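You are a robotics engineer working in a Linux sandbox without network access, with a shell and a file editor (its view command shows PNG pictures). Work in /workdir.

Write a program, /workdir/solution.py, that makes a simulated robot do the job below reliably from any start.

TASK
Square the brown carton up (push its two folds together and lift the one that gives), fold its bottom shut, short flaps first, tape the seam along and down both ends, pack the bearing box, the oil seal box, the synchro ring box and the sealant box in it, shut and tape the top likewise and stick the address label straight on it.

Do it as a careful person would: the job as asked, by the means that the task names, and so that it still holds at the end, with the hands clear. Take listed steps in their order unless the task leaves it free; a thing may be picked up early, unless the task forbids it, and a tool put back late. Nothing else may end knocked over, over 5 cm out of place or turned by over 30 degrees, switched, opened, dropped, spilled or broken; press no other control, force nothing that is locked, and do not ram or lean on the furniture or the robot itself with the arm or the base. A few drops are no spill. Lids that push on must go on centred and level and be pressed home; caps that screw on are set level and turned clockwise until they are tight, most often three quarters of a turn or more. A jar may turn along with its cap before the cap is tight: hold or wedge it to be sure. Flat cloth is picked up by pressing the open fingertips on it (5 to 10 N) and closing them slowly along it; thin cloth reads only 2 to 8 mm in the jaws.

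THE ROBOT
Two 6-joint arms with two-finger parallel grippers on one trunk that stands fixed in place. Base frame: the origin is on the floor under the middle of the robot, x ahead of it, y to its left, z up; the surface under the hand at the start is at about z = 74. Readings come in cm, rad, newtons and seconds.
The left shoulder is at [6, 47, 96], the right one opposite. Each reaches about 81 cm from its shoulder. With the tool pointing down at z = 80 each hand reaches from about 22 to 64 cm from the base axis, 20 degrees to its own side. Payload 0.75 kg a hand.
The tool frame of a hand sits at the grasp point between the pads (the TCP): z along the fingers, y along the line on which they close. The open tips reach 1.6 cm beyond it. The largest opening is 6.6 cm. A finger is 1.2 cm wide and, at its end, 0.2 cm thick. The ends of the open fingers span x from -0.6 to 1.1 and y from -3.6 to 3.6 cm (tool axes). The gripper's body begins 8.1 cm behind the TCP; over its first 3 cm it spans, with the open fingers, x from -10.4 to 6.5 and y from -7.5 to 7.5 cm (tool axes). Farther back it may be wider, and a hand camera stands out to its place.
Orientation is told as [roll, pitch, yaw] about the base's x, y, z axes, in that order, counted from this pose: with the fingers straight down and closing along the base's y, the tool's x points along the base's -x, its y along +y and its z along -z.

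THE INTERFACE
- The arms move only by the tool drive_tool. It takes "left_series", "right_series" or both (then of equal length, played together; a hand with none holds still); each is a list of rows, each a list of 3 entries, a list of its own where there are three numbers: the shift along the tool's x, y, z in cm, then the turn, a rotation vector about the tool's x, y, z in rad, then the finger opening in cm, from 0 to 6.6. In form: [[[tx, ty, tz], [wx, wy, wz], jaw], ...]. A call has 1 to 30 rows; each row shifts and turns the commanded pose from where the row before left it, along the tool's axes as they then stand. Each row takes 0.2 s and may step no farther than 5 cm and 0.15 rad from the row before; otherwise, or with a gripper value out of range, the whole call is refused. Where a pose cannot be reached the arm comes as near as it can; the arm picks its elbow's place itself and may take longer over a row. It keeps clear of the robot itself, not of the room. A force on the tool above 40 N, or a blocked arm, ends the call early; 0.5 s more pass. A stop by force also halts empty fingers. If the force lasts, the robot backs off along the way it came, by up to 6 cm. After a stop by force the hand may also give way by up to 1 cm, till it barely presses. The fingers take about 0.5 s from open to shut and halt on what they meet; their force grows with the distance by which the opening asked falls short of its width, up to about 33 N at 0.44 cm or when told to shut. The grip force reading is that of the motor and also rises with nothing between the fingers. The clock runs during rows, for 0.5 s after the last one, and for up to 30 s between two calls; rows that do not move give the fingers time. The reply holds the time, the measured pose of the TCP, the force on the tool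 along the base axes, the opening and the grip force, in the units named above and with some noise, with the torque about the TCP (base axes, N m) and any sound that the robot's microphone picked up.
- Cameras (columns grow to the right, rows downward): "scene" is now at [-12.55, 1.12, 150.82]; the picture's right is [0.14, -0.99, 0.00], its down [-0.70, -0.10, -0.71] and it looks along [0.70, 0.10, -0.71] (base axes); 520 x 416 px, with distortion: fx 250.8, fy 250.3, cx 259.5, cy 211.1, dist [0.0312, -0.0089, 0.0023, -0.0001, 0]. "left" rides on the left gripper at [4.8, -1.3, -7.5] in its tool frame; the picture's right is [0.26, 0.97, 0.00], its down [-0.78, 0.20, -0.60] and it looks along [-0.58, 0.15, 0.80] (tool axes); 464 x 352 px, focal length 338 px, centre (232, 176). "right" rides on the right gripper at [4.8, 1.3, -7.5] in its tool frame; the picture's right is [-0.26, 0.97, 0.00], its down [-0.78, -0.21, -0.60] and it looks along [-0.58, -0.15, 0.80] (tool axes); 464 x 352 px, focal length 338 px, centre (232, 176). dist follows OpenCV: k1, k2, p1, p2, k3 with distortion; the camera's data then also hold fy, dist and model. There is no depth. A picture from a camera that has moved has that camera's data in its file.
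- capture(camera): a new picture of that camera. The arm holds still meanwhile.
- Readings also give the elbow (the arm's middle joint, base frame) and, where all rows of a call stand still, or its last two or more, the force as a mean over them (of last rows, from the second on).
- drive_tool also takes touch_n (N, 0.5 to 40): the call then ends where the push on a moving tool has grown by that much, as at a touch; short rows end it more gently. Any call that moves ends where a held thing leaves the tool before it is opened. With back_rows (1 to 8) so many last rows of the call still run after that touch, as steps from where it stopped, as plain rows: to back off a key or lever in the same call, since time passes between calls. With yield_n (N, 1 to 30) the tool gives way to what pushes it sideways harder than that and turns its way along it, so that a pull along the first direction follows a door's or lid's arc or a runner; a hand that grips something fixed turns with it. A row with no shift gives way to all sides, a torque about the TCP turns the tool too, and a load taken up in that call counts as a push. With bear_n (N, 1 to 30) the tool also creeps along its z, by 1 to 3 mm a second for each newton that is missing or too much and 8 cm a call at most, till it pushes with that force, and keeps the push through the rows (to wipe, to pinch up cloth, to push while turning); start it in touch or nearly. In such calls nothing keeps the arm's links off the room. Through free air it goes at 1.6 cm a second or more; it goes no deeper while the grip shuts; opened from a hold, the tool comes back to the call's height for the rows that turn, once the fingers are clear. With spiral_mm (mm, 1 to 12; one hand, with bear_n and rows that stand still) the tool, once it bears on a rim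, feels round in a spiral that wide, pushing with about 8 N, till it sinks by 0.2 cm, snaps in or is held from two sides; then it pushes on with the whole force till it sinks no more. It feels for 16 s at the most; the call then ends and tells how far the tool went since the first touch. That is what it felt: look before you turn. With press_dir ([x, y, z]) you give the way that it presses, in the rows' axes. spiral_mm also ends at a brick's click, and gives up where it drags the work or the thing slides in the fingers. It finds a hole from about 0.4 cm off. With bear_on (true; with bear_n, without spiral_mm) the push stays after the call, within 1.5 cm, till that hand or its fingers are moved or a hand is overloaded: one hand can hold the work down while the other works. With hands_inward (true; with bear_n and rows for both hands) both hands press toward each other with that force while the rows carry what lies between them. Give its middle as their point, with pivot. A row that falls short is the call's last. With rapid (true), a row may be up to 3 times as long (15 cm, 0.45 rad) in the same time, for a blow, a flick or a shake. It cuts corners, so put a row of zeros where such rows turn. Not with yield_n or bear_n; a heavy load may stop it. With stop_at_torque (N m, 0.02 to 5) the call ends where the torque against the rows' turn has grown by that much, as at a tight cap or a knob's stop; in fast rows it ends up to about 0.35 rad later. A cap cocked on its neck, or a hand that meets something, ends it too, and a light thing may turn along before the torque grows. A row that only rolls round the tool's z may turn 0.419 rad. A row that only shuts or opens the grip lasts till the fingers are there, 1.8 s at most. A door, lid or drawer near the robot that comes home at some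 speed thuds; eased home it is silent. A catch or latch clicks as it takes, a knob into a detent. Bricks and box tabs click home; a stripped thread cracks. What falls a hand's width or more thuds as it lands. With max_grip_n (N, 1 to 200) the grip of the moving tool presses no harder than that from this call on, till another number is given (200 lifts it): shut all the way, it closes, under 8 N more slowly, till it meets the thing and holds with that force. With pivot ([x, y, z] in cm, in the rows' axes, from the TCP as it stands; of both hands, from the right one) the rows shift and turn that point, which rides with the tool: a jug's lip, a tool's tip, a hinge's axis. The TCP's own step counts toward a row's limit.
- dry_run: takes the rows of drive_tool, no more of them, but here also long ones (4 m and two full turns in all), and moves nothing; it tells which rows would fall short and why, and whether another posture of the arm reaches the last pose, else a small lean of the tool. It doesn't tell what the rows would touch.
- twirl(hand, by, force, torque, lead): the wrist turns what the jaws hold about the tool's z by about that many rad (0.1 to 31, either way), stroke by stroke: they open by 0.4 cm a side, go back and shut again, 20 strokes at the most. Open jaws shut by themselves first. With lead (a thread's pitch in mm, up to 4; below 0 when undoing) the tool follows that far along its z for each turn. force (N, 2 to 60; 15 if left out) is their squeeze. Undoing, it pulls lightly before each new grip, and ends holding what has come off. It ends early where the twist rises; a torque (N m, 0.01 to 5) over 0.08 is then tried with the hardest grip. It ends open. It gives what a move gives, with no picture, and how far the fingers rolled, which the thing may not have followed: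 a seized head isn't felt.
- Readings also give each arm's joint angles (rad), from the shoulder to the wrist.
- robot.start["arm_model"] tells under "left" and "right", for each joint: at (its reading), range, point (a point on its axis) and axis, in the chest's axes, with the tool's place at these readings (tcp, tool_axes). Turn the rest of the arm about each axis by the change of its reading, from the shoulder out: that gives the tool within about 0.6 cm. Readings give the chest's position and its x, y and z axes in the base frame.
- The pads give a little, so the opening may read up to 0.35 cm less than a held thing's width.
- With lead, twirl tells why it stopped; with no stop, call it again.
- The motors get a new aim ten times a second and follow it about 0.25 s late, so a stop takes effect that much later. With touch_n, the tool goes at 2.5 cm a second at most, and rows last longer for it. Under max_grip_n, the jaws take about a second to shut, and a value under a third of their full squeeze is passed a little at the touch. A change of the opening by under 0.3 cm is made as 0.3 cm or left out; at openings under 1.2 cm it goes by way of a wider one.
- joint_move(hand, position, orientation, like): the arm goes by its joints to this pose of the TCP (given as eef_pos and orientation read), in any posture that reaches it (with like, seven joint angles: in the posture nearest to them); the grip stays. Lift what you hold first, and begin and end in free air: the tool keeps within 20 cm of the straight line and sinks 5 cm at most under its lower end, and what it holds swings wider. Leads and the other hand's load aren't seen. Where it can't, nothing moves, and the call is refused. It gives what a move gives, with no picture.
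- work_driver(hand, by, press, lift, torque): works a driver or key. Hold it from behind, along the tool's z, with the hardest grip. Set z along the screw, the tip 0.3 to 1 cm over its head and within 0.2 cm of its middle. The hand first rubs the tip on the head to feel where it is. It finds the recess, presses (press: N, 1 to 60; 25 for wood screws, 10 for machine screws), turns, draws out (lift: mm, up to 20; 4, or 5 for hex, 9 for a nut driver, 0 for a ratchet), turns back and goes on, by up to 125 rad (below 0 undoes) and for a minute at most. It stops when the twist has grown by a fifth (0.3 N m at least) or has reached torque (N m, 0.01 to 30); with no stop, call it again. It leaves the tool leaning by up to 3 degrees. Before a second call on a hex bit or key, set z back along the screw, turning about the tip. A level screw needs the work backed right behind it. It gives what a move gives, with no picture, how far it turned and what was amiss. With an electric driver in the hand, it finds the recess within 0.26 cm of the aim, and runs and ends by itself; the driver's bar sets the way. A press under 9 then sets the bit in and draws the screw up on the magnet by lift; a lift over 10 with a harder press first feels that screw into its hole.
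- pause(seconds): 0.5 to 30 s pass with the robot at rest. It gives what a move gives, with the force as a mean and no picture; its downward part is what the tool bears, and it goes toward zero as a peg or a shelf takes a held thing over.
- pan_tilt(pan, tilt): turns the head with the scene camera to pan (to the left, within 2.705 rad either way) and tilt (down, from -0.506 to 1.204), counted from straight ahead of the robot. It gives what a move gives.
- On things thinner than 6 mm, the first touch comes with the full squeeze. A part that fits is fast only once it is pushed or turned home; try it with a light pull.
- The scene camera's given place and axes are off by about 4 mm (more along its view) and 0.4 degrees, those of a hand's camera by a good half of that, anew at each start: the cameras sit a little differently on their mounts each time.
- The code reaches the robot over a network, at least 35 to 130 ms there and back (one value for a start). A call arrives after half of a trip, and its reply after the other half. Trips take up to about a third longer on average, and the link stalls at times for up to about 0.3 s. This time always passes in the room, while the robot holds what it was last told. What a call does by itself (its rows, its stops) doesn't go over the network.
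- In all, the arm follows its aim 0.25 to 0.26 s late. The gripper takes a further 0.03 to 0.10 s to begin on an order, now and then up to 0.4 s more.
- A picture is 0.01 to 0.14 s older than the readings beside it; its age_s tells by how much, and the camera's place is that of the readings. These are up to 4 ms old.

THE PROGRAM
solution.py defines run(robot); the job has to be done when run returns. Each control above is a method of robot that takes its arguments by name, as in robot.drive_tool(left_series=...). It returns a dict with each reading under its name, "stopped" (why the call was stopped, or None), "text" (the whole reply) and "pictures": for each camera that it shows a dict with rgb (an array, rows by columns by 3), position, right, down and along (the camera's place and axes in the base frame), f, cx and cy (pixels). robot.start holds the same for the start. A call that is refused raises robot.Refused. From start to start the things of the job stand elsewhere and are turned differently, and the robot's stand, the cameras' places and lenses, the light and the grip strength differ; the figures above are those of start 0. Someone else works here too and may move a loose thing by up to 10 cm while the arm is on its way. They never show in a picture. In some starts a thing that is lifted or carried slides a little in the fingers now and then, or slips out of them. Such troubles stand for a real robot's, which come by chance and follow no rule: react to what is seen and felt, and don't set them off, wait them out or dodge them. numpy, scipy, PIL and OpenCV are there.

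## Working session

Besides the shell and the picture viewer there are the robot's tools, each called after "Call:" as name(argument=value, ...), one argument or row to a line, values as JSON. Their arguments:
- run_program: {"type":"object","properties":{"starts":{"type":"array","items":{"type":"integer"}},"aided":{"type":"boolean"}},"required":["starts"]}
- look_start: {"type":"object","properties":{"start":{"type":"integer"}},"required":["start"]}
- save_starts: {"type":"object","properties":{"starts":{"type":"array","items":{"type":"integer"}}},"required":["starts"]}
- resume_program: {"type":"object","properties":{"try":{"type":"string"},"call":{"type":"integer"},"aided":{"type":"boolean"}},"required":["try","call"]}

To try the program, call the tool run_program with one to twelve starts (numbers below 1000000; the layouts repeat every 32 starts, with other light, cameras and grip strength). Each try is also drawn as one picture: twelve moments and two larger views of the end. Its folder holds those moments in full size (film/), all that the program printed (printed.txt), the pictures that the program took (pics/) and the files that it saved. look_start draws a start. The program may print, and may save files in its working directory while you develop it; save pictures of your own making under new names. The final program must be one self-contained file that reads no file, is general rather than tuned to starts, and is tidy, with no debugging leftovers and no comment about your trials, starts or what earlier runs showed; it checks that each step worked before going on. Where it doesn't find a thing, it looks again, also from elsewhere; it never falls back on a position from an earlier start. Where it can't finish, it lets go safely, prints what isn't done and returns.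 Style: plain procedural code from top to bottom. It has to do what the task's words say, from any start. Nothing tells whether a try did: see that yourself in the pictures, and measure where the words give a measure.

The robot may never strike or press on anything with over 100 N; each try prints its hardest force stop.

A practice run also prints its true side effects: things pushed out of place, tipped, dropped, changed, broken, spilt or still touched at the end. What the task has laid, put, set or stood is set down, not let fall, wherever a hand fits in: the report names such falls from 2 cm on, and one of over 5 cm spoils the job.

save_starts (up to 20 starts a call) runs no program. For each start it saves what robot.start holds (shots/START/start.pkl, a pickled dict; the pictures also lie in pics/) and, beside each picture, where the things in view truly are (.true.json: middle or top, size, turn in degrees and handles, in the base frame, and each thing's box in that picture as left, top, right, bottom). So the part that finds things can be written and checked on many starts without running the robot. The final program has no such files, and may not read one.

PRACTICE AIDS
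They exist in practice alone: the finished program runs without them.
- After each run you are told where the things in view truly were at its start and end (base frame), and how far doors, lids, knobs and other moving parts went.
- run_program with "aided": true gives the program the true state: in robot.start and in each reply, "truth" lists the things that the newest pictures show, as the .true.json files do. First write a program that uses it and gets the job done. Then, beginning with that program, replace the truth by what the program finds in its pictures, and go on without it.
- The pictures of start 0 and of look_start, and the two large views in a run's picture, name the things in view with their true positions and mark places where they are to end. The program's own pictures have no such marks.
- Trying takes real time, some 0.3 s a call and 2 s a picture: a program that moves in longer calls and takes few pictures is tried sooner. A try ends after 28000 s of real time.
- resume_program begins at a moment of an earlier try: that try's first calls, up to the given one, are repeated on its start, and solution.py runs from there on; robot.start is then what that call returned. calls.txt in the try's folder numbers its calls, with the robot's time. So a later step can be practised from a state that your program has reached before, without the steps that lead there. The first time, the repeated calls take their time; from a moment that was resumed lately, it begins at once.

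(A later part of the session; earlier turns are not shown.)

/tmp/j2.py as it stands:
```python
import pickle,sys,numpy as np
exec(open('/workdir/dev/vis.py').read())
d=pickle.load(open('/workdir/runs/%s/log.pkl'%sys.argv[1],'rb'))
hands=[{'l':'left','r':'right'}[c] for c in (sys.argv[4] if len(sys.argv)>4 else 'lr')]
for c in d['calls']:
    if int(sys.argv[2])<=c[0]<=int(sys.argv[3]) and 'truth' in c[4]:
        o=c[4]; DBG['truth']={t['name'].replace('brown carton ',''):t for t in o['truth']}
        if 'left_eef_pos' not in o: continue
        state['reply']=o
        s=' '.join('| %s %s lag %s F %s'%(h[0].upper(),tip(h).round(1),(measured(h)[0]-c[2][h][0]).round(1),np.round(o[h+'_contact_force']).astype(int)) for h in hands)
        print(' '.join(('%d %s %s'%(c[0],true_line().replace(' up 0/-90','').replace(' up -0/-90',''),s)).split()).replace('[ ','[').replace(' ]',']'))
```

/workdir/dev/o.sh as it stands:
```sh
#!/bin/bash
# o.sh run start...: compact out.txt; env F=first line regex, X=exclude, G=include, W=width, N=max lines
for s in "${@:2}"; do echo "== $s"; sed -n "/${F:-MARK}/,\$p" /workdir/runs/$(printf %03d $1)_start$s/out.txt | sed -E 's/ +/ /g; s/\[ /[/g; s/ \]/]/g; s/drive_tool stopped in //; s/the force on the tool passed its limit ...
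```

```bash
cd /workdir; F="MARK 11" W=175 X=" (out|in) c" dev/o.sh 92 0 7
```

```text
== 0
MARK 11 shutting and taping its top call 554 t 669 cpu 41
#556 SAW [39.1 -21.1] yaw -12 0.39 walls 87 left -12 right -25 far -2 | c [39.3 -21.2 79.2] yaw -12 th 92 bB90 bT-24 fT-11
#559 SAW [39.1 -21.1] yaw -12 0.39 | c [39.3 -21.2 79.2] yaw -12 th 92 bB90 bT-24 fT-11 lB90
#562 pinch r tip [37.1 -30.1 87.4] miss [-0 0.6 0.1] [1 -1 -0] trim [0 0 0] F [1 2 7] gap 0.26 q [0.5 0.1 2 0 1 0.7]
#568 SAW [41.1 -12.8] yaw 7 0.43 walls 87 left -10 right -13 far -3 | c [41.3 -13 79.2] yaw 6 th 92 bT-9
#573 SAW [41.1 -13] yaw 6 0.43 | c [41.3 -13.1 79.2] yaw 6 th 92 bT-9 fT-12 lB90 rB90
#588 deep c [41.3 -13.3 79.2] yaw 6 th 92 bB90 bT-10 fB90 fT-12 rB90 rT115 l [33.9 -7 91.8] r [47.7 -11.5 82.1]
#592 SAW [41.2 -13.2] yaw 5 0.46 walls 87 left -7 right -12 far 44 | c [41.3 -13.2 79.2] yaw 5 th 92 bB90 bT-10 fB90 fT-16 lB90 rT59
#595 SAW [41.2 -13.2] yaw 5 0.41 | c [41.3 -13.3 79.2] yaw 5 th 92 bT-10 fB90 fT-16 lB90 rB90 rT59
#610 deep c [41.6 -13.8 79.2] yaw 8 th 92 bB90 bT-10 fB90 fT-19 lB90 lT120 rT59 l [47.5 -6.3 91.7] r [34.7 -13.7 81.5]
#614 SAW [41.5 -13.7] yaw 8 0.50 walls 88 left -16 right -13 far 6 | c [41.6 -13.8 79.2] yaw 8 th 92 bT-10 fB90 fT-16 lT62 rB90 rT59
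#618 SAW [41.5 -13.7] yaw 7 0.50 | c [41.6 -13.8 79.2] yaw 8 th 92 bB90 bT-10 fB90 fT-16 lT62 rT59
#627 hold c [41.6 -13.8 79.2] yaw 7 th 92 bB90 bT-10 fB90 fT-17 lT105 rB90 rT94 l [47.4 -5.3 91.9] r [44.3 -15.8 82]
#628 left c [41.6 -13.7 79.2] yaw 7 th 92 bB90 bT-11 fB90 fT51 lT105 rB90 rT94 l [48.4 -13.6 89.9] r [44.3 -15.8 82]
#630 down c [41.7 -13.6 79.2] yaw 9 th 92 bB90 bT-11 fB90 fT84 lT89 rB90 rT90 l [49 -15.4 85.9] r [43.6 -15.6 96.5]
#633 SAW [41 -12.5] yaw 10 0.55 walls 88 left 52 right -14 near 82 far 90 | c [41.2 -12.7 79.2] yaw 10 th 92 bB90 bT-11 fB90 fT43 lT84 rB90 rT88
#638 SAW [40.9 -12.5] yaw 10 0.52 | c [41.1 -12.7 79.2] yaw 10 th 92 bT-11 fB90 fT43 lB90 lT84 rT88
#643 steady c [41.2 -12.7 79.2] yaw 10 th 92 bT-8 fB90 fT49 lB90 lT85 rT89 l [37.2 -12.7 89.8] r [46.2 -18.4 91.9]
#644 right c [41 -12.6 79.2] yaw 9 th 91 bT90 fB90 fT52 lT90 rB90 rT92 l [37 -12.8 89.4] r [44.6 -9.6 84.4]
#646 face c [41 -12.6 79.2] yaw 9 th 91 bB90 bT90 fT53 lT90 rB90 rT90 l [37 -12.8 89.4] r [45.3 -13.1 84.9]
#649 both c [41.3 -13.2 79.2] yaw 11 th 91 bB90 bT90 fT78 lT90 rB90 rT90 l [38.1 -16.4 86] r [45.4 -13.1 84.9]
#651 held c [41.6 -13.7 79.2] yaw 10 th 91 bB90 bT78 fB90 fT77 lB90 lT89 rT89 l [38.3 -16.8 86.2]
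#652 SAW [41.3 -13.7] yaw 10 0.49 right 75 | c [41.6 -13.8 79.2] yaw 11 th 91 bB90 bT78 fB90 fT77 lB90 lT89 rT89
 handle [18.59 -0.7 1.8 0.01 -0.03] miss 1.2
 handle [18.59 -0.69 1.53 0 -0.05] miss 1.7
hold [19.07 -0.94 2.41] 0.29 bias [-0.48 0.26 -0.87]
#672 hover nom [14.5 -13.4 -2.6] true [15.3 -13.4 -2.1] tz 1.6 2.17 [41.6 -13.8 79.2] yaw 11 
#676 beside nom [12.2 -0.1 -6.4] true [12.9 0.1 -5.9] tz 3.5 2.17 [41.6 -13.8 79.2] yaw 11 13,-5
#683 wall nom [11.1 -0.4 -4.3] true [12.3 0 -3.7] tz 3.1 2.17 [41 -13 79.2] yaw 7 12,-5 12,-5 11,-5 10,-5 10,-5+
#689 on nom [9.2 -0.2 -1.3] true [11.4 0.2 -0.8] tz 3.4 2.24 [40.2 -13 79.2] yaw 7 9,-3 9,-2+ 8,-1
roller error 1.2
#693 over nom [9.3 -0.4 2.7] true [10.5 0.9 3.2] tz 2.7 2.17 [40.2 -12.9 79.2] yaw 7 9,0 12,1 10,2
#698 top nom [-0.5 0.4 -1.4] true [3.4 2.1 0.2] tz -0.8 2.4 [33 -13.6 79.2] yaw 12 9,1 8,1 6,1 3,1 1,1
#709 STOP row 2 (right hand): the arm was blocked; the commanded pose is now the measured one
#711 STOP row 8 (right hand): the arm was blocked; the commanded pose is now the measured one
#714 STOP row 3 (right hand): the arm was blocked; the commanded pose is now the measured one
#716 STOP row 7 (right hand): the arm was blocked; the commanded pose is now the measured one
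#718 top nom [-10.5 -1.3 2.2] true [-3.4 -3.6 7] tz 0.0 2.83 [29.4 -17.8 80.6] yaw -1 up 15/73 -1,1 -4,1 -6,1 -8,1 -10,1 -11,1 -12,1 -13,1 -14,1
#722 STOP row 1 (right hand): the arm was blocked; the commanded pose is now the measured one
#724 STOP row 23 (right hand): the arm was blocked; the commanded pose is now the measured one
#727 lean 68 nom [-13.5 0.2 0.6] true [-9.1 -3.2 4.8] tz -0.1 2.38 [30.7 -17.7 79.3] yaw 1 -11,2 -14,-0SNAP -13,1
#742 wall nom [-7.4 -0 0] true [-3.7 -5 3.5] tz -0.1 2.33 [30.7 -17.7 79.2] yaw 1 -12,1 -12,1 -11,1 -10,1 -10,1 -9,1 -9,1 -8,1 -7,1 -7,1
#745 on nom [-5.9 0.2 -2.7] true [-2 -5.7 0.8] tz 0.1 2.38 [30.7 -17.7 79.2] yaw 1 -6,0 -6,-1 -5,-2
#751 STOP row 6 (right hand): the arm was blocked; the commanded pose is now the measured one
#753 STOP row 8 (right hand): the arm was blocked; the commanded pose is now the measured one
#755 away nom [-17.2 -11.4 -2.2] true [-9.5 -14.2 -0.8] tz -0.3 2.54 [31.5 -26.3 79.4] yaw -36 up 2/87 -5,-5 -5,-5 -5,-5 -5,-5 -16,-2
#760 STOP row 3 (right hand):  43 N 
#762 STOP row 4 (right hand):  40 N 
#765 STOP row 3 (right hand): the held thing left the tool; the commanded pose is now the measured one
gun back ([42.2, -37.0, 91.6], 91.0, 118)
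#770 SAW [36.3 -19.4] yaw -15 0.23 | c [40.2 -30.8 79.2] yaw -7 th 91 bT52 fT40 lT88 rB90 rT87
Once more, as the flaps have come open
#774 SAW [35.1 -23.6] yaw -20 0.22 walls 90 left 89 right 90 | c [40.2 -30.8 79.2] yaw -7 th 91 bT52 fT40 lT88 rB90 rT87
#776 SAW [33.2 -17.8] yaw -0 0.24 walls 90 left 76 right 82 | c [40.2 -30.8 79.2] yaw -7 th 91 bT52 fT40 lT88 rB90 rT87
#778 SAW [33.3 -20.8] yaw -1 0.22 walls 88 left 83 right 88 | c [40.2 -30.8 79.2] yaw -7 th 91 bT52 fT40 lT88 rB90 rT87
#780 SAW [35 -24] yaw -22 0.23 walls 92 left 88 right 90 | c [40.2 -30.8 79.2] yaw -7 th 91 bT52 fT40 lT88 rB90 rT87
Stopped, as the carton is nowhere to be seen 
== 7
MARK 11 shutting and taping its top call 566 t 741 cpu 43
#568 SAW [39.5 -19] yaw 3 0.47 walls 92 left -24 right -31 far 90 | c [39.7 -19.2 79.3] yaw 3 th 89 bT-29
#571 SAW [39.5 -19.1] yaw 3 0.47 | c [39.7 -19.2 79.3] yaw 3 th 89 bB90 bT-29 fT-24
#574 pinch r tip [40 -28.7 87.4] miss [-0.1 0.6 0.1] [0 -0 0] trim [0.1 0 0.1] F [-0 2 6] gap 0.25 q [0.5 0.2 1.9 0 1 0.4]
#580 SAW [41.8 -12.3] yaw 3 0.43 walls 92 left -22 right -10 far -6 | c [41.9 -12.4 79.3] yaw 3 th 89 bT-9
#585 SAW [41.7 -12.4] yaw 3 0.41 | c [42 -12.5 79.3] yaw 3 th 89 bT-9 fB90 fT-24 lB90 rB90
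#600 deep c [42.3 -14.1 79.3] yaw 2 th 89 bB90 bT-9 fB90 fT-42 rB90 rT116 l [35.2 -4 90.3] r [48.5 -11.5 81.4]
#604 SAW [42.1 -12.6] yaw 6 0.46 walls 90 left -24 right -10 far 44 | c [42.3 -12.7 79.3] yaw 6 th 89 bT-9 fB90 fT-24 lB90 rT59
#607 SAW [42.1 -12.6] yaw 5 0.44 | c [42.3 -12.7 79.3] yaw 6 th 89 bT-9 fB90 fT-24 lB90 rB90 rT59
#622 deep c [43.2 -14.6 79.3] yaw 8 th 90 bB90 bT-9 fB90 fT-43 lB90 lT122 rT59 l [48.3 -3.2 90.3] r [35.8 -13.3 81.8]
#626 SAW [43.4 -13.4] yaw 13 0.51 walls 90 left -24 right -10 far 44 | c [43.5 -13.6 79.3] yaw 13 th 90 bT-9 fB90 fT-24 lT65 rB90 rT59
#630 SAW [43.4 -13.4] yaw 13 0.54 | c [43.5 -13.6 79.3] yaw 13 th 90 bB90 bT-9 fT-24 lT65 rB90 rT59
#641 STOP row 2 (right hand):  40 N 
#643 hold c [43.6 -13.6 79.2] yaw 13 th 90 bB90 bT-8 fB90 fT-22 lT99 rB90 rT80 l [48.5 -3.9 92] r [46.7 -14.7 83]
#644 left c [43.7 -13.6 79.2] yaw 12 th 89 bB90 bT-10 fB90 fT25 lT100 rB90 rT81 l [50.8 -12.2 91.1] r [46.9 -15.1 82.9]
#646 down c [43 -11.4 79.2] yaw 16 th 89 bB90 bT-11 fB90 fT82 lT89 rB90 rT89 l [51 -14.4 86] r [45.4 -15 96]
#649 SAW [42.7 -10.8] yaw 17 0.56 walls 93 left 41 right -14 near 85 far 84 | c [42.9 -11 79.2] yaw 18 th 89 bB90 bT-11 fB90 fT38 lT87 rB90 rT84
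#654 SAW [42.6 -10.8] yaw 17 0.53 | c [43 -11 79.2] yaw 18 th 89 bT-11 fB90 fT38 lB90 lT87 rT84
#659 steady c [42.9 -10.9 79.2] yaw 17 th 89 bT-30 fB90 fT46 lB90 lT88 rT85 l [38.7 -11 90.5] r [49.4 -16.9 91.4]
#660 right c [40 -2.6 79.2] yaw 22 th 89 bB90 bT-80 fT49 lT88 rB90 rT86 l [38.9 -10.6 89.1] r [47.1 -8.1 86]
#662 face c [40 -2.5 79.2] yaw 23 th 89 bB90 bT-116 fT51 lT88 rB90 rT86 l [38.6 -10.7 89] r [47.3 -11.2 84.7]
#665 both c [39.8 -1.8 79.2] yaw 22 th 89 bB90 bT-118 fT60 lB90 lT103 rT87 l [40.3 -14.8 84.6] r [47.1 -11 84.3]
#667 held c [39.9 -2 79.5] yaw 22 up 0/88 th 89 bB90 bT-99 fT70 lB90 lT107 rB90 rT88 l [40.6 -15.5 84.7]
#668 SAW [39.6 -2.1] yaw 23 0.36 right 86 | c [39.9 -2 79.5] yaw 22 up 0/88 th 89 bB90 bT-99 fB90 fT70 lB90 lT107 rB90 rT88
CRASH , line 2157, in run
 else: real_run(robot)
 ~~~~~~~~^^^^^^^
 File "solution.py", line 2049, in run
 persist(*step)
 ~~~~~~~^^^^^^^
 File "solution.py", line 2015, in persist
 return step(*arguments)
 File "solution.py", line 1716, in shut_and_tape
 persist(take_gun, hands=['right'])
 ~~~~~~~^^^^^^^^^^^^^^^^^^^^^^^^^^^
 File "solution.py", line 2015, in persist
 return step(*arguments)
 File "solution.py", line 1550, in take_gun
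 steer('right', [gun_tipped(0, lift) for lift in (6, 4, 1.5, 0)])
 ~~~~~^^^^^^^^^^^^^^^^^^^^^^^^^^^^^^^^^^^^^^^^^^^^^^^^^^^^^^^^^^^
 File "solution.py", line 283, in steer
 if move(speed, **{hand: pose}):
 ~~~~^^^^^^^^^^^^^^^^^^^^^^^
 File "solution.py", line 257, in move
 count = max(1, int(np.ceil(seconds / 0.2)))
 ~~~^^^^^^^^^^^^^^^^^^^^^^^^
ValueError: cannot convert float NaN to integer
```

```bash
cd /workdir; G=" (both|held) c" W=150 dev/o.sh 92 0 1 2 4 5 7 8 9 18 23 | sed -E 's/ (bB|fB|lB|rB)90//g'; python3 /tmp/j2.py 092_start18 151 156 | cut -c1-200
```

```text
== 0
#166 both c [39.3 -11.2 86.6] yaw 179 th 90 bT7 fB78 l [35.9 -13.8 93.7] r [44.1 -11.4 92.3]
#168 held c [39.2 -11.6 86.6] yaw 178 th 91 bB79 bT9 fB78 lB89 rB89 l [35.7 -14 93.8]
#649 both c [41.3 -13.2 79.2] yaw 11 th 91 bT90 fT78 lT90 rT90 l [38.1 -16.4 86] r [45.4 -13.1 84.9]
#651 held c [41.6 -13.7 79.2] yaw 10 th 91 bT78 fT77 lT89 rT89 l [38.3 -16.8 86.2]
== 1
#168 both c [42 -12 86.6] yaw 176 th 90 bT7 fB79 l [38.5 -14.6 94.2] r [46.5 -13.3 91.8]
#170 held c [42 -12.1 86.6] yaw 176 th 90 bB80 bT8 fB78 lB89 rB89 l [38.5 -14.7 94.3]
#650 both c [41 -11.7 79.2] yaw 8 th 90 bT89 fT74 lT90 rT90 l [37.9 -15.5 87.2] r [44.9 -12.2 84.4]
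#652 held c [41.4 -12.4 79.2] yaw 9 th 90 bT73 fT73 lT89 rT89 l [38.4 -16.3 87.7]
== 2
#161 both c [41.2 -14.2 86.6] yaw 176 th 90 bT5 fB74 l [39.9 -13.2 94.5] r [46.2 -12.8 91.8]
#164 held c [41.2 -16.9 86.6] yaw 178 th 91 bB86 fB69 fT-6 rB89 l [40.5 -13.4 94.1]
== 4
#166 both c [39.7 -11.5 86.6] yaw 179 th 90 bT6 fB77 l [36 -14.3 94.1] r [44.1 -12.2 92.4]
#168 held c [39.7 -11.6 86.6] yaw 179 th 90 bB78 bT6 fB77 lB89 rB89 l [36 -14.4 94.1]
#281 both c [39.7 -11.6 86.6] yaw 179 th 90 bT6 l [36.1 -13.5 93] r [43.6 -12.2 92.4]
#283 held c [39.7 -12 86.6] yaw 179 th 90 bT9 fT-6 l [36.2 -13.9 93]
#741 both c [41.4 -11.6 79.2] yaw 9 th 90 bT90 fT80 lT90 rT90 l [37.7 -14.8 86.2] r [45.1 -11.7 85.1]
#745 held c [41.6 -12.1 79.2] yaw 9 th 90 bT78 fT78 lT89 rT89 l [37.6 -15.2 86.7]
== 5
#181 both c [38.8 -12.5 86.6] yaw 179 th 89 bT2 fB77 l [35.3 -15.4 93.7] r [43.3 -13 93.2]
#183 held c [38.8 -12.9 86.6] yaw 179 th 89 bB78 bT4 fB77 lB89 rB89 l [35.3 -15.7 93.8]
== 7
#179 both c [41.9 -9.4 86.6] yaw 176 th 90 bT8 fB79 l [38.4 -12.3 93.6] r [47.2 -10.2 93.4]
#181 held c [41.9 -9.7 86.6] yaw 176 th 90 bB79 bT10 fB78 lB89 rB89 l [38.4 -12.5 93.8]
#665 both c [39.8 -1.8 79.2] yaw 22 th 89 bT-118 fT60 lT103 rT87 l [40.3 -14.8 84.6] r [47.1 -11 84.3]
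#667 held c [39.9 -2 79.5] yaw 22 up 0/88 th 89 bT-99 fT70 lT107 rT88 l [40.6 -15.5 84.7]
== 8
#153 both c [41.8 -11.5 86.6] yaw -178 th 90 bT5 fB78 l [38.3 -14.6 93.7] r [46.5 -12 92.3]
#155 held c [41.8 -11.7 86.6] yaw -178 th 90 bB78 bT6 fB77 lB89 rB89 l [38.3 -14.8 93.8]
#623 both c [43.2 -11.4 79.2] yaw 12 th 87 bT-9 fT6 rT58 l [38.9 -15.3 90] r [45.4 -12.7 91.7]
#625 held c [43.4 -11.6 79.2] yaw 13 th 88 bT-10 fT9 rT58 l [39.1 -15.9 90.5]
#757 both c [42.9 -32.9 79.2] yaw 30 th 88 bT-28 fT-131 lT-35 rT28 l [29.1 -15.4 82.1] r [36.7 -15.5 84.2]
#762 held c [43 -33.1 79.2] yaw 31 th 88 bT-28 fT-77 lT-35 rT28 l [30 -16.7 76.1]
== 9
#196 both c [37.5 -17.5 86.6] yaw -174 th 89 fB77 l [33.9 -21.3 93.4] r [42.3 -18.1 93.2]
#198 held c [37.4 -17.8 86.6] yaw -174 th 89 bB78 fB77 lB89 rB89 l [33.9 -21.5 93.5]
== 18
#153 both c [37.9 -15.5 86.6] yaw -175 th 89 bT2 fB76 l [34.6 -19 93.9] r [43 -15.9 93.3]
#155 held c [37.9 -15.6 86.6] yaw -174 th 89 bB77 bT3 fB76 lB89 rB89 l [34.7 -19.1 94]
#274 both c [41.2 -17.1 86.6] yaw -168 th 92 bT9 fB80 l [37.3 -19.2 93.6] r [45.7 -16.5 93.3]
#276 held c [41.1 -16.7 86.6] yaw -168 th 92 bT6 fB87 l [37.4 -19.5 92.7]
#296 both c [41.4 -16.4 86.6] yaw -166 th 92 bT8 fB80 l [37.5 -19.8 93.3] r [45.6 -16.2 93.4]
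#299 held c [41.5 -17 86.6] yaw -166 up -0/-89 th 92 bT12 fB88 fT-4 l [37.6 -20.1 92.6]
#319 both c [41.6 -16.6 86.5] yaw -164 th 92 bT10 fB80 l [38.1 -20.5 93.4] r [45.8 -16.5 93.3]
#321 held c [41.7 -16.7 86.5] yaw -163 th 92 bB78 bT12 fB80 fT-11 rB89 l [38.1 -20.6 93.6]
== 23
#287 both c [38.5 -16.4 86.6] yaw -172 th 90 bT3 fB81 l [34.8 -19.6 93] r [42.7 -16.9 92.3]
#290 held c [38.6 -17 86.6] yaw -172 th 90 bT7 fB87 l [34.8 -19.9 92.2]
151 c [37.9 -15.4 86.6] yaw -174 th 89 bB90 fB33 lB90 rB90 | L [34. -14.1 99.1] lag [-0. 0. -3.2] F [0 -2 -6] | R [43. -15.9 93.3] lag [0.6 0.2 2.] F [-1 -1 22]
152 c [37.9 -15.4 86.6] yaw -174 th 89 bB90 fB33 lB90 rB90 | L [34. -15.1 101.5] lag [-0.1 0.2 -1.3] F [-4 7 1] | R [43. -15.9 93.3] lag [0.6 0.2 2.] F [0 0 22]
153 c [37.9 -15.5 86.6] yaw -175 th 89 bB90 bT2 fB76 lB90 rB90 | L [34.6 -19. 93.9] lag [0. -0.5 4.] F [-4 10 27] | R [43. -15.9 93.3] lag [0.6 0.3 2.] F [-1 -1 21]
154 c [37.9 -15.6 86.6] yaw -174 th 89 bB77 bT2 fB76 lB89 rB89 | L [34.6 -19.1 94.] lag [-0. -0.5 4.] F [-4 9 27] | R [42.2 -16.9 98.9] lag [-0.2 0. -1.9] F [1 0 -6]
155 c [37.9 -15.6 86.6] yaw -174 th 89 bB77 bT3 fB76 lB89 rB89 | L [34.7 -19.1 94.] lag [0. -0.5 4.2] F [-4 7 26] | R [42.2 -16.9 98.9] lag [-0.2 0. -1.8] F [0 0 -6]
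```

```bash
cd /workdir; F="MARK 11" W=165 X=" (out|in) c" N=32 dev/o.sh 92 8 | sed -E 's/ (bB|fB|lB|rB)90//g';  F="MARK 11" W=165 X=" (out|in) c" N=32 dev/o.sh 92 1 | sed -E 's/ (bB|fB|lB|rB)90//g'; F="MARK 11" W=165 X=" (out|in) c" N=22 dev/o.sh 92 4 | sed -E 's/ (bB|fB|lB|rB)90//g'; F="MARK 4" W=165 X=" (out|in) c" N=36 dev/o.sh 92 23
```

```text
== 8
MARK 11 shutting and taping its top call 547 t 668 cpu 43
#549 SAW [38.1 -18.9] yaw -2 0.41 walls 92 left -14 right -26 far -3 | c [38 -18.9 79.2] yaw -3 th 88 bT-26
#552 SAW [37.9 -18.8] yaw -2 0.43 | c [38 -18.9 79.2] yaw -3 th 88 bT-26 fT-15
#555 pinch r tip [37.7 -28.2 87.4] miss [-0.1 0.6 0.2] [1 -0 -1] trim [0 0.1 0.1] F [-0 2 7] gap 0.28 q [0.5 0.2 1.9 0 1 0.6]
#561 SAW [41.3 -12.6] yaw 5 0.43 walls 93 left -16 right -13 far -2 | c [41.1 -12.6 79.2] yaw 6 th 87 bT-11
#566 SAW [41.1 -12.6] yaw 6 0.41 | c [41.2 -12.6 79.2] yaw 6 th 87 bT-11 fT-15
#581 deep c [41.4 -12.7 79.2] yaw 6 th 87 bT-11 fT-17 rT112 l [34.2 -5.8 91.8] r [47.9 -11.4 82.3]
#585 SAW [41.4 -12.7] yaw 6 0.49 walls 93 left 89 right -13 far 60 | c [41.4 -12.7 79.2] yaw 6 th 87 bT-11 fT-18 rT58
#588 SAW [42.3 -13.8] yaw 3 0.45 | c [42.4 -14 79.2] yaw 2 th 87 bT-11 fT-6 rT58
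Once more, as the carton has been moved
#593 SAW [42.4 -14] yaw 2 0.50 walls 93 left 89 right -13 | c [42.4 -14 79.2] yaw 3 th 87 bT-11
#596 SAW [42.4 -14] yaw 2 0.50 | c [42.4 -14 79.2] yaw 2 th 87 bT-11 fT-13 rT58
#599 pinch r tip [42.6 -22.5 87.1] miss [-0.1 0.2 -0.2] [0 0 -0] trim [0 0 0.1] F [2 2 6] gap 0.25 q [0.6 0.4 1.6 0 1.1 0.5]
#605 SAW [41.2 -11.5] yaw 5 0.50 walls 93 left 89 right -13 | c [41.2 -11.6 79.2] yaw 5 th 87 bT-10
#609 SAW [41.1 -11.5] yaw 6 0.49 | c [41.2 -11.6 79.2] yaw 6 th 87 bT-10 fT-13 rT58
#614 steady c [41.2 -11.6 79.2] yaw 6 th 87 bT-6 fT-20 rT58 l [37.1 -11 89] r [45.8 -17.4 91.9]
#615 STOP row 11 (right hand):  40 N 
#616 right c [42.4 -9.4 79.2] yaw 12 th 88 bT-10 fT-12 rT58 l [37.5 -11 89] r [48.2 -13.7 91.9]
#618 STOP row 9 (right hand):  43 N 
#619 face c [42.5 -9.3 79.2] yaw 13 th 88 fT-11 rT58 l [37.6 -11.1 89] r [45.4 -12.7 91.7]
#622 STOP row 15 (left hand):  40 N 
#623 both c [43.2 -11.4 79.2] yaw 12 th 87 bT-9 fT6 rT58 l [38.9 -15.3 90] r [45.4 -12.7 91.7]
#625 held c [43.4 -11.6 79.2] yaw 13 th 88 bT-10 fT9 rT58 l [39.1 -15.9 90.5]
#626 SAW [43.2 -11.5] yaw 12 0.42 right 90 | c [43.4 -11.6 79.2] yaw 13 th 88 bT-10 fT9 rT58
 handle [17.66 -1.33 -7.89 -0.15 0.53] miss 3.8
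 handle [17.95 -0.4 -0.55 -0.01 0.06] miss 2.5
hold [18.52 -1.13 0.35] 0.26 bias [-0.57 0.73 -0.89]
#646 hover nom [14.4 -12.9 -2.5] true [15.3 -13.4 -1.9] tz 1.8 2.16 [43.3 -12.3 79.2] yaw 11 
#650 beside nom [12.3 -0.3 -6.4] true [13.2 -0.7 -5.8] tz 4.1 2.16 [43.3 -12.3 79.2] yaw 11 13,-5
#651 STOP row 2 (right hand):  40 N 
#653 STOP row 10 (right hand):  40 N 
#672 wall nom [8 -0.2 -4.5] true [11.9 -0.3 -3.8] tz 1.3 2.38 [43.5 -13.8 79.2] yaw 11 12,-5 12,-5 11,-5 10,-5 10,-5 9,-5 9,-5 8,-5 7,-5 7,-5
== 1
MARK 11 shutting and taping its top call 532 t 682 cpu 41
#534 SAW [39.1 -20.7] yaw -7 0.40 walls 88 left -25 right -24 far -2 | c [39.2 -20.8 79.2] yaw -8 th 90 bT-23
#537 SAW [39 -20.7] yaw -7 0.40 | c [39.2 -20.8 79.2] yaw -8 th 90 bT-23 fT-26
#540 pinch r tip [37.8 -29.8 87.4] miss [-0.1 0.5 0.1] [1 -0 0] trim [0.1 0.1 -0] F [2 2 7] gap 0.25 q [0.5 0.2 2 0 1 0.6]
#546 SAW [41.7 -13] yaw 3 0.41 walls 90 left -25 right -12 far -2 | c [41.7 -13 79.2] yaw 2 th 90 bT-10
#551 SAW [41.6 -13] yaw 2 0.40 | c [41.8 -13 79.2] yaw 2 th 90 bT-10 fT-26
#566 deep c [40.9 -14 79.2] yaw -2 th 90 bT-18 fT-50 rT132 l [34.8 -4.6 89.4] r [48.5 -12.2 81.5]
#570 SAW [40.7 -14] yaw -3 0.44 walls 90 left -24 right -18 far 20 | c [40.9 -14.1 79.2] yaw -2 th 90 bT-16 fT-27 rT67
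Once more, as the far short flap does not stay folded
#574 SAW [40.8 -14] yaw -2 0.44 walls 90 left -24 right -19 far 44 | c [40.9 -14 79.2] yaw -2 th 90 bT-16
#577 SAW [40.8 -14] yaw -3 0.44 | c [40.9 -14 79.2] yaw -2 th 90 bT-16 fT-27 rT67
#580 pinch r tip [40.2 -22.8 87.2] miss [-0.2 0.4 -0.1] [0 -0 0] trim [0.1 0.1 0.1] F [0 1 5] gap 0.25 q [0.6 0.3 1.7 0 1.1 0.6]
#586 SAW [41.4 -12.6] yaw 3 0.40 walls 92 left -24 right -13 far 42 | c [41.6 -12.6 79.2] yaw 3 th 90 bT-10
#590 SAW [41.4 -12.6] yaw 2 0.37 | c [41.5 -12.6 79.2] yaw 3 th 90 bT-10 fT-26 rT67
#605 deep c [41.8 -13.4 79.2] yaw 7 th 90 bT-10 fT-50 lT116 rT67 l [47.5 -3.9 89.5] r [34.9 -12.8 81.7]
#609 SAW [41.9 -12.9] yaw 9 0.51 walls 90 left -26 right -12 far 42 | c [42 -12.9 79.2] yaw 9 th 90 bT-10 fT-27 lT60 rT67
#613 SAW [41.8 -13] yaw 9 0.51 | c [42 -12.9 79.2] yaw 9 th 90 bT-10 fT-27 lT60 rT67
#624 hold c [40.9 -13.4 79.2] yaw 7 th 90 bT-11 fT-49 lT100 rT97 l [46.8 -3.3 89.6] r [44.7 -14.7 81.9]
#625 left c [40.8 -13.5 79.2] yaw 7 th 90 bT-12 fT37 lT101 rT99 l [48.2 -13.8 90.7] r [44.5 -14.6 81.7]
#627 down c [41.1 -12.1 79.2] yaw 8 th 90 bT-12 fT84 lT89 rT90 l [48.8 -15.4 86.3] r [43 -14.3 96]
#630 SAW [40.7 -11.6] yaw 9 0.52 walls 90 left -10 right -14 near 86 far 87 | c [40.9 -11.6 79.2] yaw 9 th 90 bT-12 fT41 lT86 rT86
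Once more, as the short flaps do not stay under the long one
#634 SAW [40.7 -11.5] yaw 9 0.55 walls 90 left 48 right -14 far 86 | no truth
#638 SAW [40.6 -11.5] yaw 10 0.51 | c [40.9 -11.7 79.2] yaw 9 th 90 bT-12 fT41 lT86 rT86
#643 steady c [40.8 -10.6 79.2] yaw 9 th 90 bT-18 fT56 lT88 rT87 l [36.8 -11.4 89.6] r [45.9 -17.7 91]
#644 right c [40.6 -11 79.2] yaw 7 th 90 bT90 fT57 lT90 rT91 l [36.6 -11.6 89.5] r [43.9 -8.1 83.8]
#646 face c [40.6 -11 79.2] yaw 7 th 90 bT90 fT57 lT90 rT90 l [36.6 -11.6 89.5] r [44.7 -12.4 84.3]
#649 STOP row 15 (left hand):  40 N 
#650 both c [41 -11.7 79.2] yaw 8 th 90 bT89 fT74 lT90 rT90 l [37.9 -15.5 87.2] r [44.9 -12.2 84.4]
#652 held c [41.4 -12.4 79.2] yaw 9 th 90 bT73 fT73 lT89 rT89 l [38.4 -16.3 87.7]
#653 SAW [41.2 -12.4] yaw 9 0.48 right 72 | c [41.4 -12.4 79.2] yaw 9 th 90 bT73 fT73 lT89 rT89
 handle [18.21 -0.57 1.1 0.01 0.21] miss 1.2
== 4
MARK 11 shutting and taping its top call 642 t 803 cpu 45
#644 SAW [38.5 -18] yaw -3 0.47 walls 90 left -7 right -28 far 0 | c [38.8 -18.3 79.2] yaw -4 th 90 bT-26
#647 SAW [38.5 -18] yaw -3 0.45 | c [38.8 -18.3 79.2] yaw -4 th 90 bT-26 fT-7
#650 pinch r tip [38 -27.5 87.2] miss [-0 0.5 -0.1] [1 -0 -0] trim [0 -0.1 0.1] F [1 2 6] gap 0.26 q [0.5 0.2 1.9 0 1 0.6]
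#656 SAW [40.8 -11.8] yaw 7 0.49 walls 92 left -8 right -14 far 0 | c [41 -12.1 79.2] yaw 6 th 90 bT-13
#661 SAW [40.7 -11.9] yaw 7 0.50 | c [41 -12.1 79.2] yaw 6 th 90 bT-13 fT-7
#676 deep c [41 -12.1 79.2] yaw 6 th 90 bT-12 fT-7 rT108 l [33.6 -6.2 92.3] r [47.5 -10.5 82.4]
#680 SAW [40.7 -12] yaw 6 0.52 walls 90 left -8 right -13 far 57 | c [41 -12.1 79.2] yaw 6 th 90 bT-13 fT-10 rT56
#683 SAW [40.8 -11.8] yaw 7 0.41 | c [41.1 -12.1 79.2] yaw 6 th 90 bT-13 fT-10 rT56
#698 deep c [41 -12.2 79.2] yaw 6 th 90 bT-13 fT-10 lT119 rT56 l [46.9 -4.8 92.3] r [34.4 -12.7 81.6]
#702 SAW [40.8 -11.9] yaw 7 0.55 walls 90 left -10 right -16 far 44 | c [41.1 -12.1 79.2] yaw 6 th 90 bT-13 fT-10 lT62 rT56
#706 SAW [40.8 -11.8] yaw 7 0.55 | c [41 -12.2 79.2] yaw 6 th 90 bT-13 fT-10 lT62 rT56
#716 hold c [41.1 -12.1 79.2] yaw 6 th 90 bT-13 fT-9 lT109 rT93 l [47 -4.5 92.4] r [43.6 -14.1 81.7]
#717 left c [41 -11.9 79.2] yaw 5 th 90 bT-13 fT49 lT109 rT93 l [47.7 -11.3 89.8] r [43.7 -14.1 81.7]
#719 down c [41.3 -12.1 79.2] yaw 6 th 90 bT-14 fT85 lT89 rT89 l [48.3 -13.5 85.6] r [42.7 -13.4 96.5]
#722 SAW [40.7 -11.1] yaw 8 0.53 walls 90 left -7 right -18 near 84 far 88 | c [40.9 -11.4 79.2] yaw 8 th 90 bT-14 fT42 lT86 rT86
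Once more, as the short flaps do not stay under the long one
#726 SAW [40.6 -11.1] yaw 8 0.55 walls 90 left 48 right -18 far 86 | no truth
#730 SAW [40.6 -11] yaw 8 0.52 | c [41 -11.4 79.2] yaw 8 th 90 bT-14 fT42 lT86 rT86
#735 steady c [41 -11.2 79.2] yaw 8 th 90 bT-13 fT50 lT87 rT87 l [37 -11.1 90] r [45.9 -17.7 92]
#736 right c [41.1 -11 79.2] yaw 8 th 90 bT90 fT54 lT90 rT92 l [37 -11.1 89.6] r [44.5 -8 84.5]
#738 face c [41 -10.9 79.2] yaw 8 th 90 bT90 fT55 lT90 rT90 l [36.9 -11.1 89.5] r [45.1 -11.8 85.1]
== 23
MARK 4 shutting and taping its bottom call 129 t 171 cpu 14
#130 SAW [39.4 -17.1] yaw 5 0.40 walls 87 left -1 right 0 far 2 | c [39.6 -17.1 86.6] yaw -175 th 87 bT-2
#134 SAW [39.6 -17.2] yaw 5 0.39 | c [39.6 -17.1 86.6] yaw -175 th 87 
#149 deep c [40.2 -17.8 86.6] yaw -177 th 93 fB-4 fT-2 lB108 l [32.6 -12.1 99.3] r [45.9 -15.6 89.8]
#153 SAW [39.6 -17.7] yaw 3 0.45 walls 90 left -1 right -1 far 58 | c [39.6 -17.7 86.6] yaw -177 th 89 lB56
#156 SAW [39.4 -17.5] yaw 4 0.45 | c [39.6 -17.7 86.6] yaw -177 th 89 
#171 deep c [40 -19.5 86.6] yaw -174 th 87 fB-11 fT-10 rB119 l [46.1 -11.8 99.2] r [33.5 -18.3 88.9]
#175 SAW [39.8 -18] yaw 7 0.48 walls 88 left -1 right -2 far 58 | c [39.9 -18.2 86.6] yaw -173 th 87 lB56 rB62
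#180 SAW [39.8 -18] yaw 7 0.48 | c [39.9 -18.2 86.6] yaw -173 th 87 lB56 rB62
#191 hold c [38.9 -17.9 86.6] yaw -175 th 87 bB-8 fB-2 lB94 rB103 l [45.5 -11.7 99.4] r [42.6 -19.5 89.3]
#192 left c [38.9 -18.1 86.6] yaw -175 th 87 bB-8 bT2 fB24 lB96 rB104 l [46.5 -18.1 98.2] r [42.6 -19.7 89.2]
#194 down c [39 -19.1 86.6] yaw -175 th 87 fB26 fT-7 lB88 rB78 l [46.7 -19.3 98.2] r [41.4 -19.8 103.2]
#198 SAW [38.9 -19.5] yaw 3 0.47 walls 90 left 11 right -2 near 62 far 45 | c [39 -19.7 86.6] yaw -177 th 89 fB9 lB76 rB68
Once more, as the short flaps do not stay under the long one
#202 SAW [38.9 -19.5] yaw 3 0.47 walls 90 left 11 right -2 far 45 | c [39.1 -19.7 86.6] yaw -177 th 89 bT2 fB9 lB76 rB68
#205 SAW [38.9 -19.5] yaw 3 0.47 | c [39.1 -19.7 86.6] yaw -177 th 89 bT2 fB9 lB76 rB68
#216 STOP row 2 (right hand):  46 N 
#218 hold c [39 -18.3 86.6] yaw -177 th 89 fB8 lB80 rB98 l [45.5 -13.7 99.3] r [41.9 -20.5 90.7]
#219 left c [38.8 -19.1 86.6] yaw -178 th 92 bB3 bT5 fB35 lB83 rB98 l [45.8 -19.6 97.7] r [42 -20.8 90.5]
#221 down c [38.7 -18.7 86.6] yaw -178 th 91 bT2 fB44 lB85 rB88 l [45.9 -20.1 97] r [40.7 -22.1 103.4]
#222 OUT OF REACH ['left row 1 (row 1: joint 2 at its end (1 is at the shoulder); short']
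#225 SAW [38.4 -18.4] yaw 2 0.51 walls 93 left 54 right 0 near 82 far 88 | c [38.7 -18.7 86.6] yaw -178 th 91 fB47 lB85 rB88
#229 SAW [34.2 -18.6] yaw 3 0.46 | c [34.3 -18.8 86.6] yaw -176 th 91 fB23 lB80 rB86
Once more, as the carton has been moved
#234 SAW [34.2 -18.6] yaw 3 0.51 walls 93 left 24 right 0 far 42 | c [34.4 -18.8 86.6] yaw -177 th 91 fB23 lB80 rB86
#237 SAW [34.2 -18.6] yaw 3 0.51 | c [34.4 -18.8 86.6] yaw -176 th 91 fB23 lB80 rB86
#240 pinch r tip [34.6 -26.3 94.4] miss [0 -0.1 -0.2] [-0 -0 -0] trim [0 0.1 0.1] F [3 1 5] gap 0.23 q [0.6 0 1.9 0 1.2 0.6]
#246 SAW [38.7 -17.6] yaw 5 0.52 walls 93 left 23 right -1 far 82 | c [38.9 -17.8 86.6] yaw -174 th 91 lB79 rB86
#251 SAW [38.7 -17.8] yaw 5 0.49 | c [38.9 -17.8 86.6] yaw -174 th 91 fB23 lB79 rB86
#262 STOP row 2 (right hand):  42 N 
#264 hold c [38.7 -15.8 86.6] yaw -173 th 90 bB-5 fB18 lB81 rB98 l [45 -11.7 99] r [41.7 -18.7 90.6]
#265 left c [38.4 -16.4 86.6] yaw -173 th 92 bB-2 bT2 fB52 lB86 rB98 l [45.6 -17.3 96.3] r [41.8 -18.8 90.6]
#267 down c [38.5 -17.1 86.6] yaw -172 th 92 bT5 fB79 lB89 rB89 l [46 -19.5 93.2] r [40.5 -20.1 103.2]
#271 SAW [38.2 -16.2] yaw 7 0.50 walls 93 left 41 right -1 near 82 far 87 | c [38.5 -16.4 86.6] yaw -173 th 92 fB39 fT5 lB84 rB88
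#276 SAW [38.2 -16.3] yaw 7 0.47 | c [38.5 -16.4 86.6] yaw -173 th 92 fB39 fT5 lB84 rB88
#281 steady c [38.4 -16.1 86.6] yaw -172 th 92 fB46 fT7 lB85 rB88 l [34.1 -15.6 97.3] r [42.9 -20.5 99.2]
```

```bash
cd /workdir; F="MARK 5" W=190 N=64 dev/o.sh 92 5 | sed -E 's/ (bB|fB|lB|rB)(90|89)//g' | grep -v "^#2[0-9][0-9] (3\|^#3[0-9][0-9] (" ; F="MARK 8" W=190 N=44 dev/o.sh 92 5 9| sed -E 's/ (bB|fB|lB|rB)(90|89)//g'
```

```text
== 5
MARK 5 turning it over call 277 t 370 cpu 22
#278 SAW [38.6 -12.5] yaw -0 0.42 | c [38.8 -12.6 86.6] yaw 179 th 89
#284 SAW [38.6 -12.5] yaw 0 0.43 | c [38.8 -12.6 86.6] yaw 179 th 89 fT2
#286 (0.3, 0, 0, 0) c [38.9 -12.1 86.6] yaw 179 th 89 fT2 l [35.1 -4.1 87.6] r [35.2 -20.9 87.8]
#287 STOP row 4 (left hand):  40 N 
#287 (-3, 0, 0, 0) c [41.4 -12.8 86.6] yaw 178 th 89 l [37.8 -4.3 87.6] r [37.5 -21.4 87.7]
#288 (-3, 0, 4, 0) c [42 -12.7 88.9] yaw 178 up 0/-80 th 89 l [38.3 -4.3 88.4] r [38 -21 91.6]
#289 STOP row 5 (right hand): the arm was blocked (hand on something outside); the commanded pose is now the 
#289 ['heard: thud']
#289 (-3, 0, 8, 0) c [41 -12.7 89.7] yaw 178 up 21/-69 th 89 l [37.8 -4.4 94.3] r [37.8 -21.3 95.1]
#290 (-3, 5.0, 8, 45) c [39.4 -12 86.6] yaw 178 th 89 fT2 l [40.7 -7.5 96.2] r [40.7 -17.9 96.2]
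#291 (-3, 10.0, 6, 90) c [40.5 -11.4 86.9] yaw 176 up 2/-88 th 89 bT-3 fT4 l [46.3 -7 96.9] r [45 -17.4 96.9]
#292 STOP row 2 (right hand):  40 N 
#292 (-3, 10.0, 2, 90) c [40.6 -11.4 87.1] yaw 176 up 2/-88 th 89 bT-3 fT4 l [46.5 -6.9 97.2] r [45.2 -17.6 97.3]
#293 STOP row 6 (right hand):  41 N 
#293 (-3, 10.0, -0.3, 90) c [40.8 -11.6 86.8] yaw 175 up 1/-89 th 89 l [46.9 -6.8 97] r [45.4 -17.8 97.4]
#294 STOP row 6 (right hand):  40 N 
#294 (-3, 10.0, -1.0, 90) c [40.9 -11.7 86.6] yaw 175 th 89 l [47.2 -6.7 97] r [45.7 -17.9 97.4]
#295 STOP row 8 (right hand):  40 N 
#295 (0, 10.0, 0, 90) c [40.9 -11.5 86.6] yaw 175 th 89 bT-2 fT3 l [47 -5.7 96.5] r [46 -18.6 96.9]
#296 STOP row 6 (right hand):  44 N 
#296 (4, 10.0, 1.5, 90) c [41.1 -14 87.2] yaw 175 up -0/-84 th 89 bT7 l [46 -2.2 91.7] r [46 -22.3 96.3]
#297 (4, 10.0, 16, 90) c [41.3 -11.6 86.6] yaw 175 th 89 bT4 l [45.2 -1 103.4] r [45 -23.9 102.8]
attitude 0.29 was 0.40
Once more, as the carton has slipped
#303 SAW [41 -11.5] yaw -5 0.39 | c [41.3 -11.7 86.6] yaw 175 th 89 bT4
#306 SAW [41 -11.5] yaw -4 0.39 | c [41.3 -11.6 86.6] yaw 175 th 89 bT4
attitude 0.41 was 0.30
#321 SAW [43 -10.8] yaw -8 0.41 | c [43.3 -11 85.3] yaw -97 up 89/0 th 89 bT4
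#322 SAW [43 -10.8] yaw -8 0.41 | c [43.3 -11 85.3] yaw -97 up 89/0 th 89 bT4
#327 SAW [43 -10.8] yaw -8 0.41 | c [43.3 -11 85.3] yaw -95 up 89/0 th 89 bT4
#330 pinch r tip [32.8 -17.2 84.8] miss [-0 -0.1 -0.3] [-0 0 -0] trim [0.2 0.3 0.4] F [-1 -5 3] gap 0.27 q [1.4 0.5 2.2 -1.5 1.2 2.6]
#335 down c [38.4 -21.3 79.3] yaw 3 up 0/89 th 89 bT4 r [39.1 -28.4 88.7]
attitude 0.40 was 0.23
#339 SAW [38.4 -21] yaw 3 0.41 | c [38.4 -21.2 79.3] yaw 3 up -0/89 th 89 bT4
MARK 6 opening its top call 339 t 462 cpu 28
#340 SAW [38.4 -21] yaw 3 0.42 left 0 right 3 | c [38.4 -21.2 79.3] yaw 3 up -0/89 th 89 bT4
#348 SAW [38.5 -21] yaw 3 0.42 | c [38.4 -21.2 79.3] yaw 3 th 89 bT4
#355 STOP row 2 (right hand):  43 N 
#356 STOP row 6 (right hand):  46 N 
#360 SAW [38.7 -22.4] yaw 4 0.41 left -6 right -8 | c [38.5 -22.6 79.3] yaw 3 th 89 bT-7 fT-6
MARK 7 packing the bearing box call 360 t 489 cpu 30
bearing box [43.65 31.13 77.1] right ease -0.35
relay [32 -3.5 76.2] 0.09 0
pick bearing box left top [43.65 31.13 77.1] close (array([-0.16, 0.35, -0.21]), 3.0) true ([43.5, 30.8, 76.0], 155.0, 0)
#373 around l tip [43.4 31.6 75.9] miss [-0.1 0.1 -0] [0 0 0] trim [0.2 -0.1 0.2] F [1 -0 4] gap 6.59 q [-0.4 0.5 1.9 -0 0.8 -1.5]
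gap 5.15 ([43.3, 31.0, 76.0], 155.0, 0)
#382 down l tip [32.1 -3.5 74.9] miss [0.1 -0 0.1] [-0 -0 1] trim [0.1 -0.4 0.7] F [-2 4 5] gap 5.15 q [-1.1 1 0.9 0 1.2 2.8]
([31.9, -4.3, 75.2], -135.0, 2)
bearing box [31.91 -4.36 76.2] right ease 0.25
== 5
MARK 8 packing the oil seal box call 412 t 550 cpu 33
oil seal box [51.96 26.3 76.9] right ease -0.35
relay [32 -3.5 76] 0.07 0
#416 ['heard: thud']
pick oil seal box left top [51.96 26.3 76.9] close (array([-0.15, -0.22, -0.02]), 0.0) true ([51.7, 25.9, 75.9], 146.0, 0)
#425 around l tip [51.8 26 75.7] miss [-0 -0 0] [0 0 -0] trim [0.4 -0.3 0.3] F [-3 0 2] gap 6.59 q [-0.4 0.8 1.4 -0 1 0.2]
gap 5.3 ([51.8, 25.8, 75.9], 146.0, 0)
#434 down l tip [32.1 -3.6 74.8] miss [0 -0.1 0.2] [-0 -0 0] trim [0.3 -0.4 0.6] F [0 -1 6] gap 5.3 q [-1.1 1 0.9 -0 1.2 2.8]
([31.7, -4.2, 75.1], -44.0, 3)
oil seal box [31.79 -4.1 76] right ease 0.25
pick oil seal box right top [31.79 -4.1 76] close (array([-0.43, 0.24, -0.01]), -5.0) true ([31.7, -4.2, 75.0], -44.0, 0)
#449 around r tip [31.2 -3.9 74.9] miss [-0.1 -0 0.1] [0 0 0] trim [0.2 0.2 0.3] F [-0 -0 3] gap 6.55 q [1 0.8 1.4 0 1 0.3]
gap 5.34 ([31.5, -4.0, 75.0], -45.0, 0)
#452 SAW [34.2 -12.9] yaw -5 0.17 | no truth
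#454 SAW [34.3 -11.8] yaw -2 0.13 | no truth
#456 SAW [34.2 -13.2] yaw -6 0.13 | no truth
#458 SAW [34.3 -12.4] yaw -3 0.15 | no truth
Stopped, as the carton is nowhere to be seen 
== 9
MARK 8 packing the oil seal box call 453 t 605 cpu 34
oil seal box [43.3 15.22 76.9] right ease -0.35
relay [32 -11.5 76] 0.04 0.3
#457 ['heard: thud']
pick oil seal box left top [43.3 15.22 76.9] close (array([0.4 , -0.66, 0.07]), -9.0) true ([43.0, 14.8, 75.9], 173.0, 0)
#466 around l tip [43.6 14.4 75.7] miss [-0.1 -0.1 -0] [-0 0 -0] trim [0.4 -0.1 0.5] F [-2 1 2] gap 6.61 q [-0.8 0.9 1.2 0.2 1.3 0.8]
gap 5.31 ([43.3, 14.7, 75.9], 172.0, 0)
#475 down l tip [32.1 -11.6 74.9] miss [0.1 -0.1 0.3] [-0 -0 -0] trim [-0 -0.5 0.6] F [-2 6 5] gap 5.31 q [-1.2 1.1 0.8 0.1 1 2.7]
([32.2, -11.2, 75.3], 45.0, 5)
oil seal box [32.49 -11.22 76] right ease 0.20
pick oil seal box right top [32.49 -11.22 76] close (array([-0.39, 0.04, -0.6]), -4.0) true ([32.2, -11.2, 75.0], 45.0, 0)
#490 around r tip [32 -11.2 74.8] miss [-0 0 -0] [0 0 0] trim [0.2 0.2 0.2] F [-0 -0 4] gap 6.61 q [0.9 0.6 1.7 0 0.8 -1.3]
gap 5.28 ([32.3, -11.1, 75.0], 45.0, 0)
#493 SAW [45.7 -26.4] yaw -2 0.17 | c [32 -50.7 79.3] yaw -1 th 88 fT-14
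#495 SAW [44.8 -26] yaw -6 0.17 | c [32 -50.7 79.3] yaw -1 th 88 fT-14
#497 SAW [45 -25.8] yaw -7 0.19 | c [32 -50.7 79.3] yaw -1 th 88 fT-14
#499 SAW [45 -25.9] yaw -4 0.18 | c [32 -50.7 79.3] yaw -1 th 88 fT-14
Stopped, as the carton is nowhere to be seen 
```

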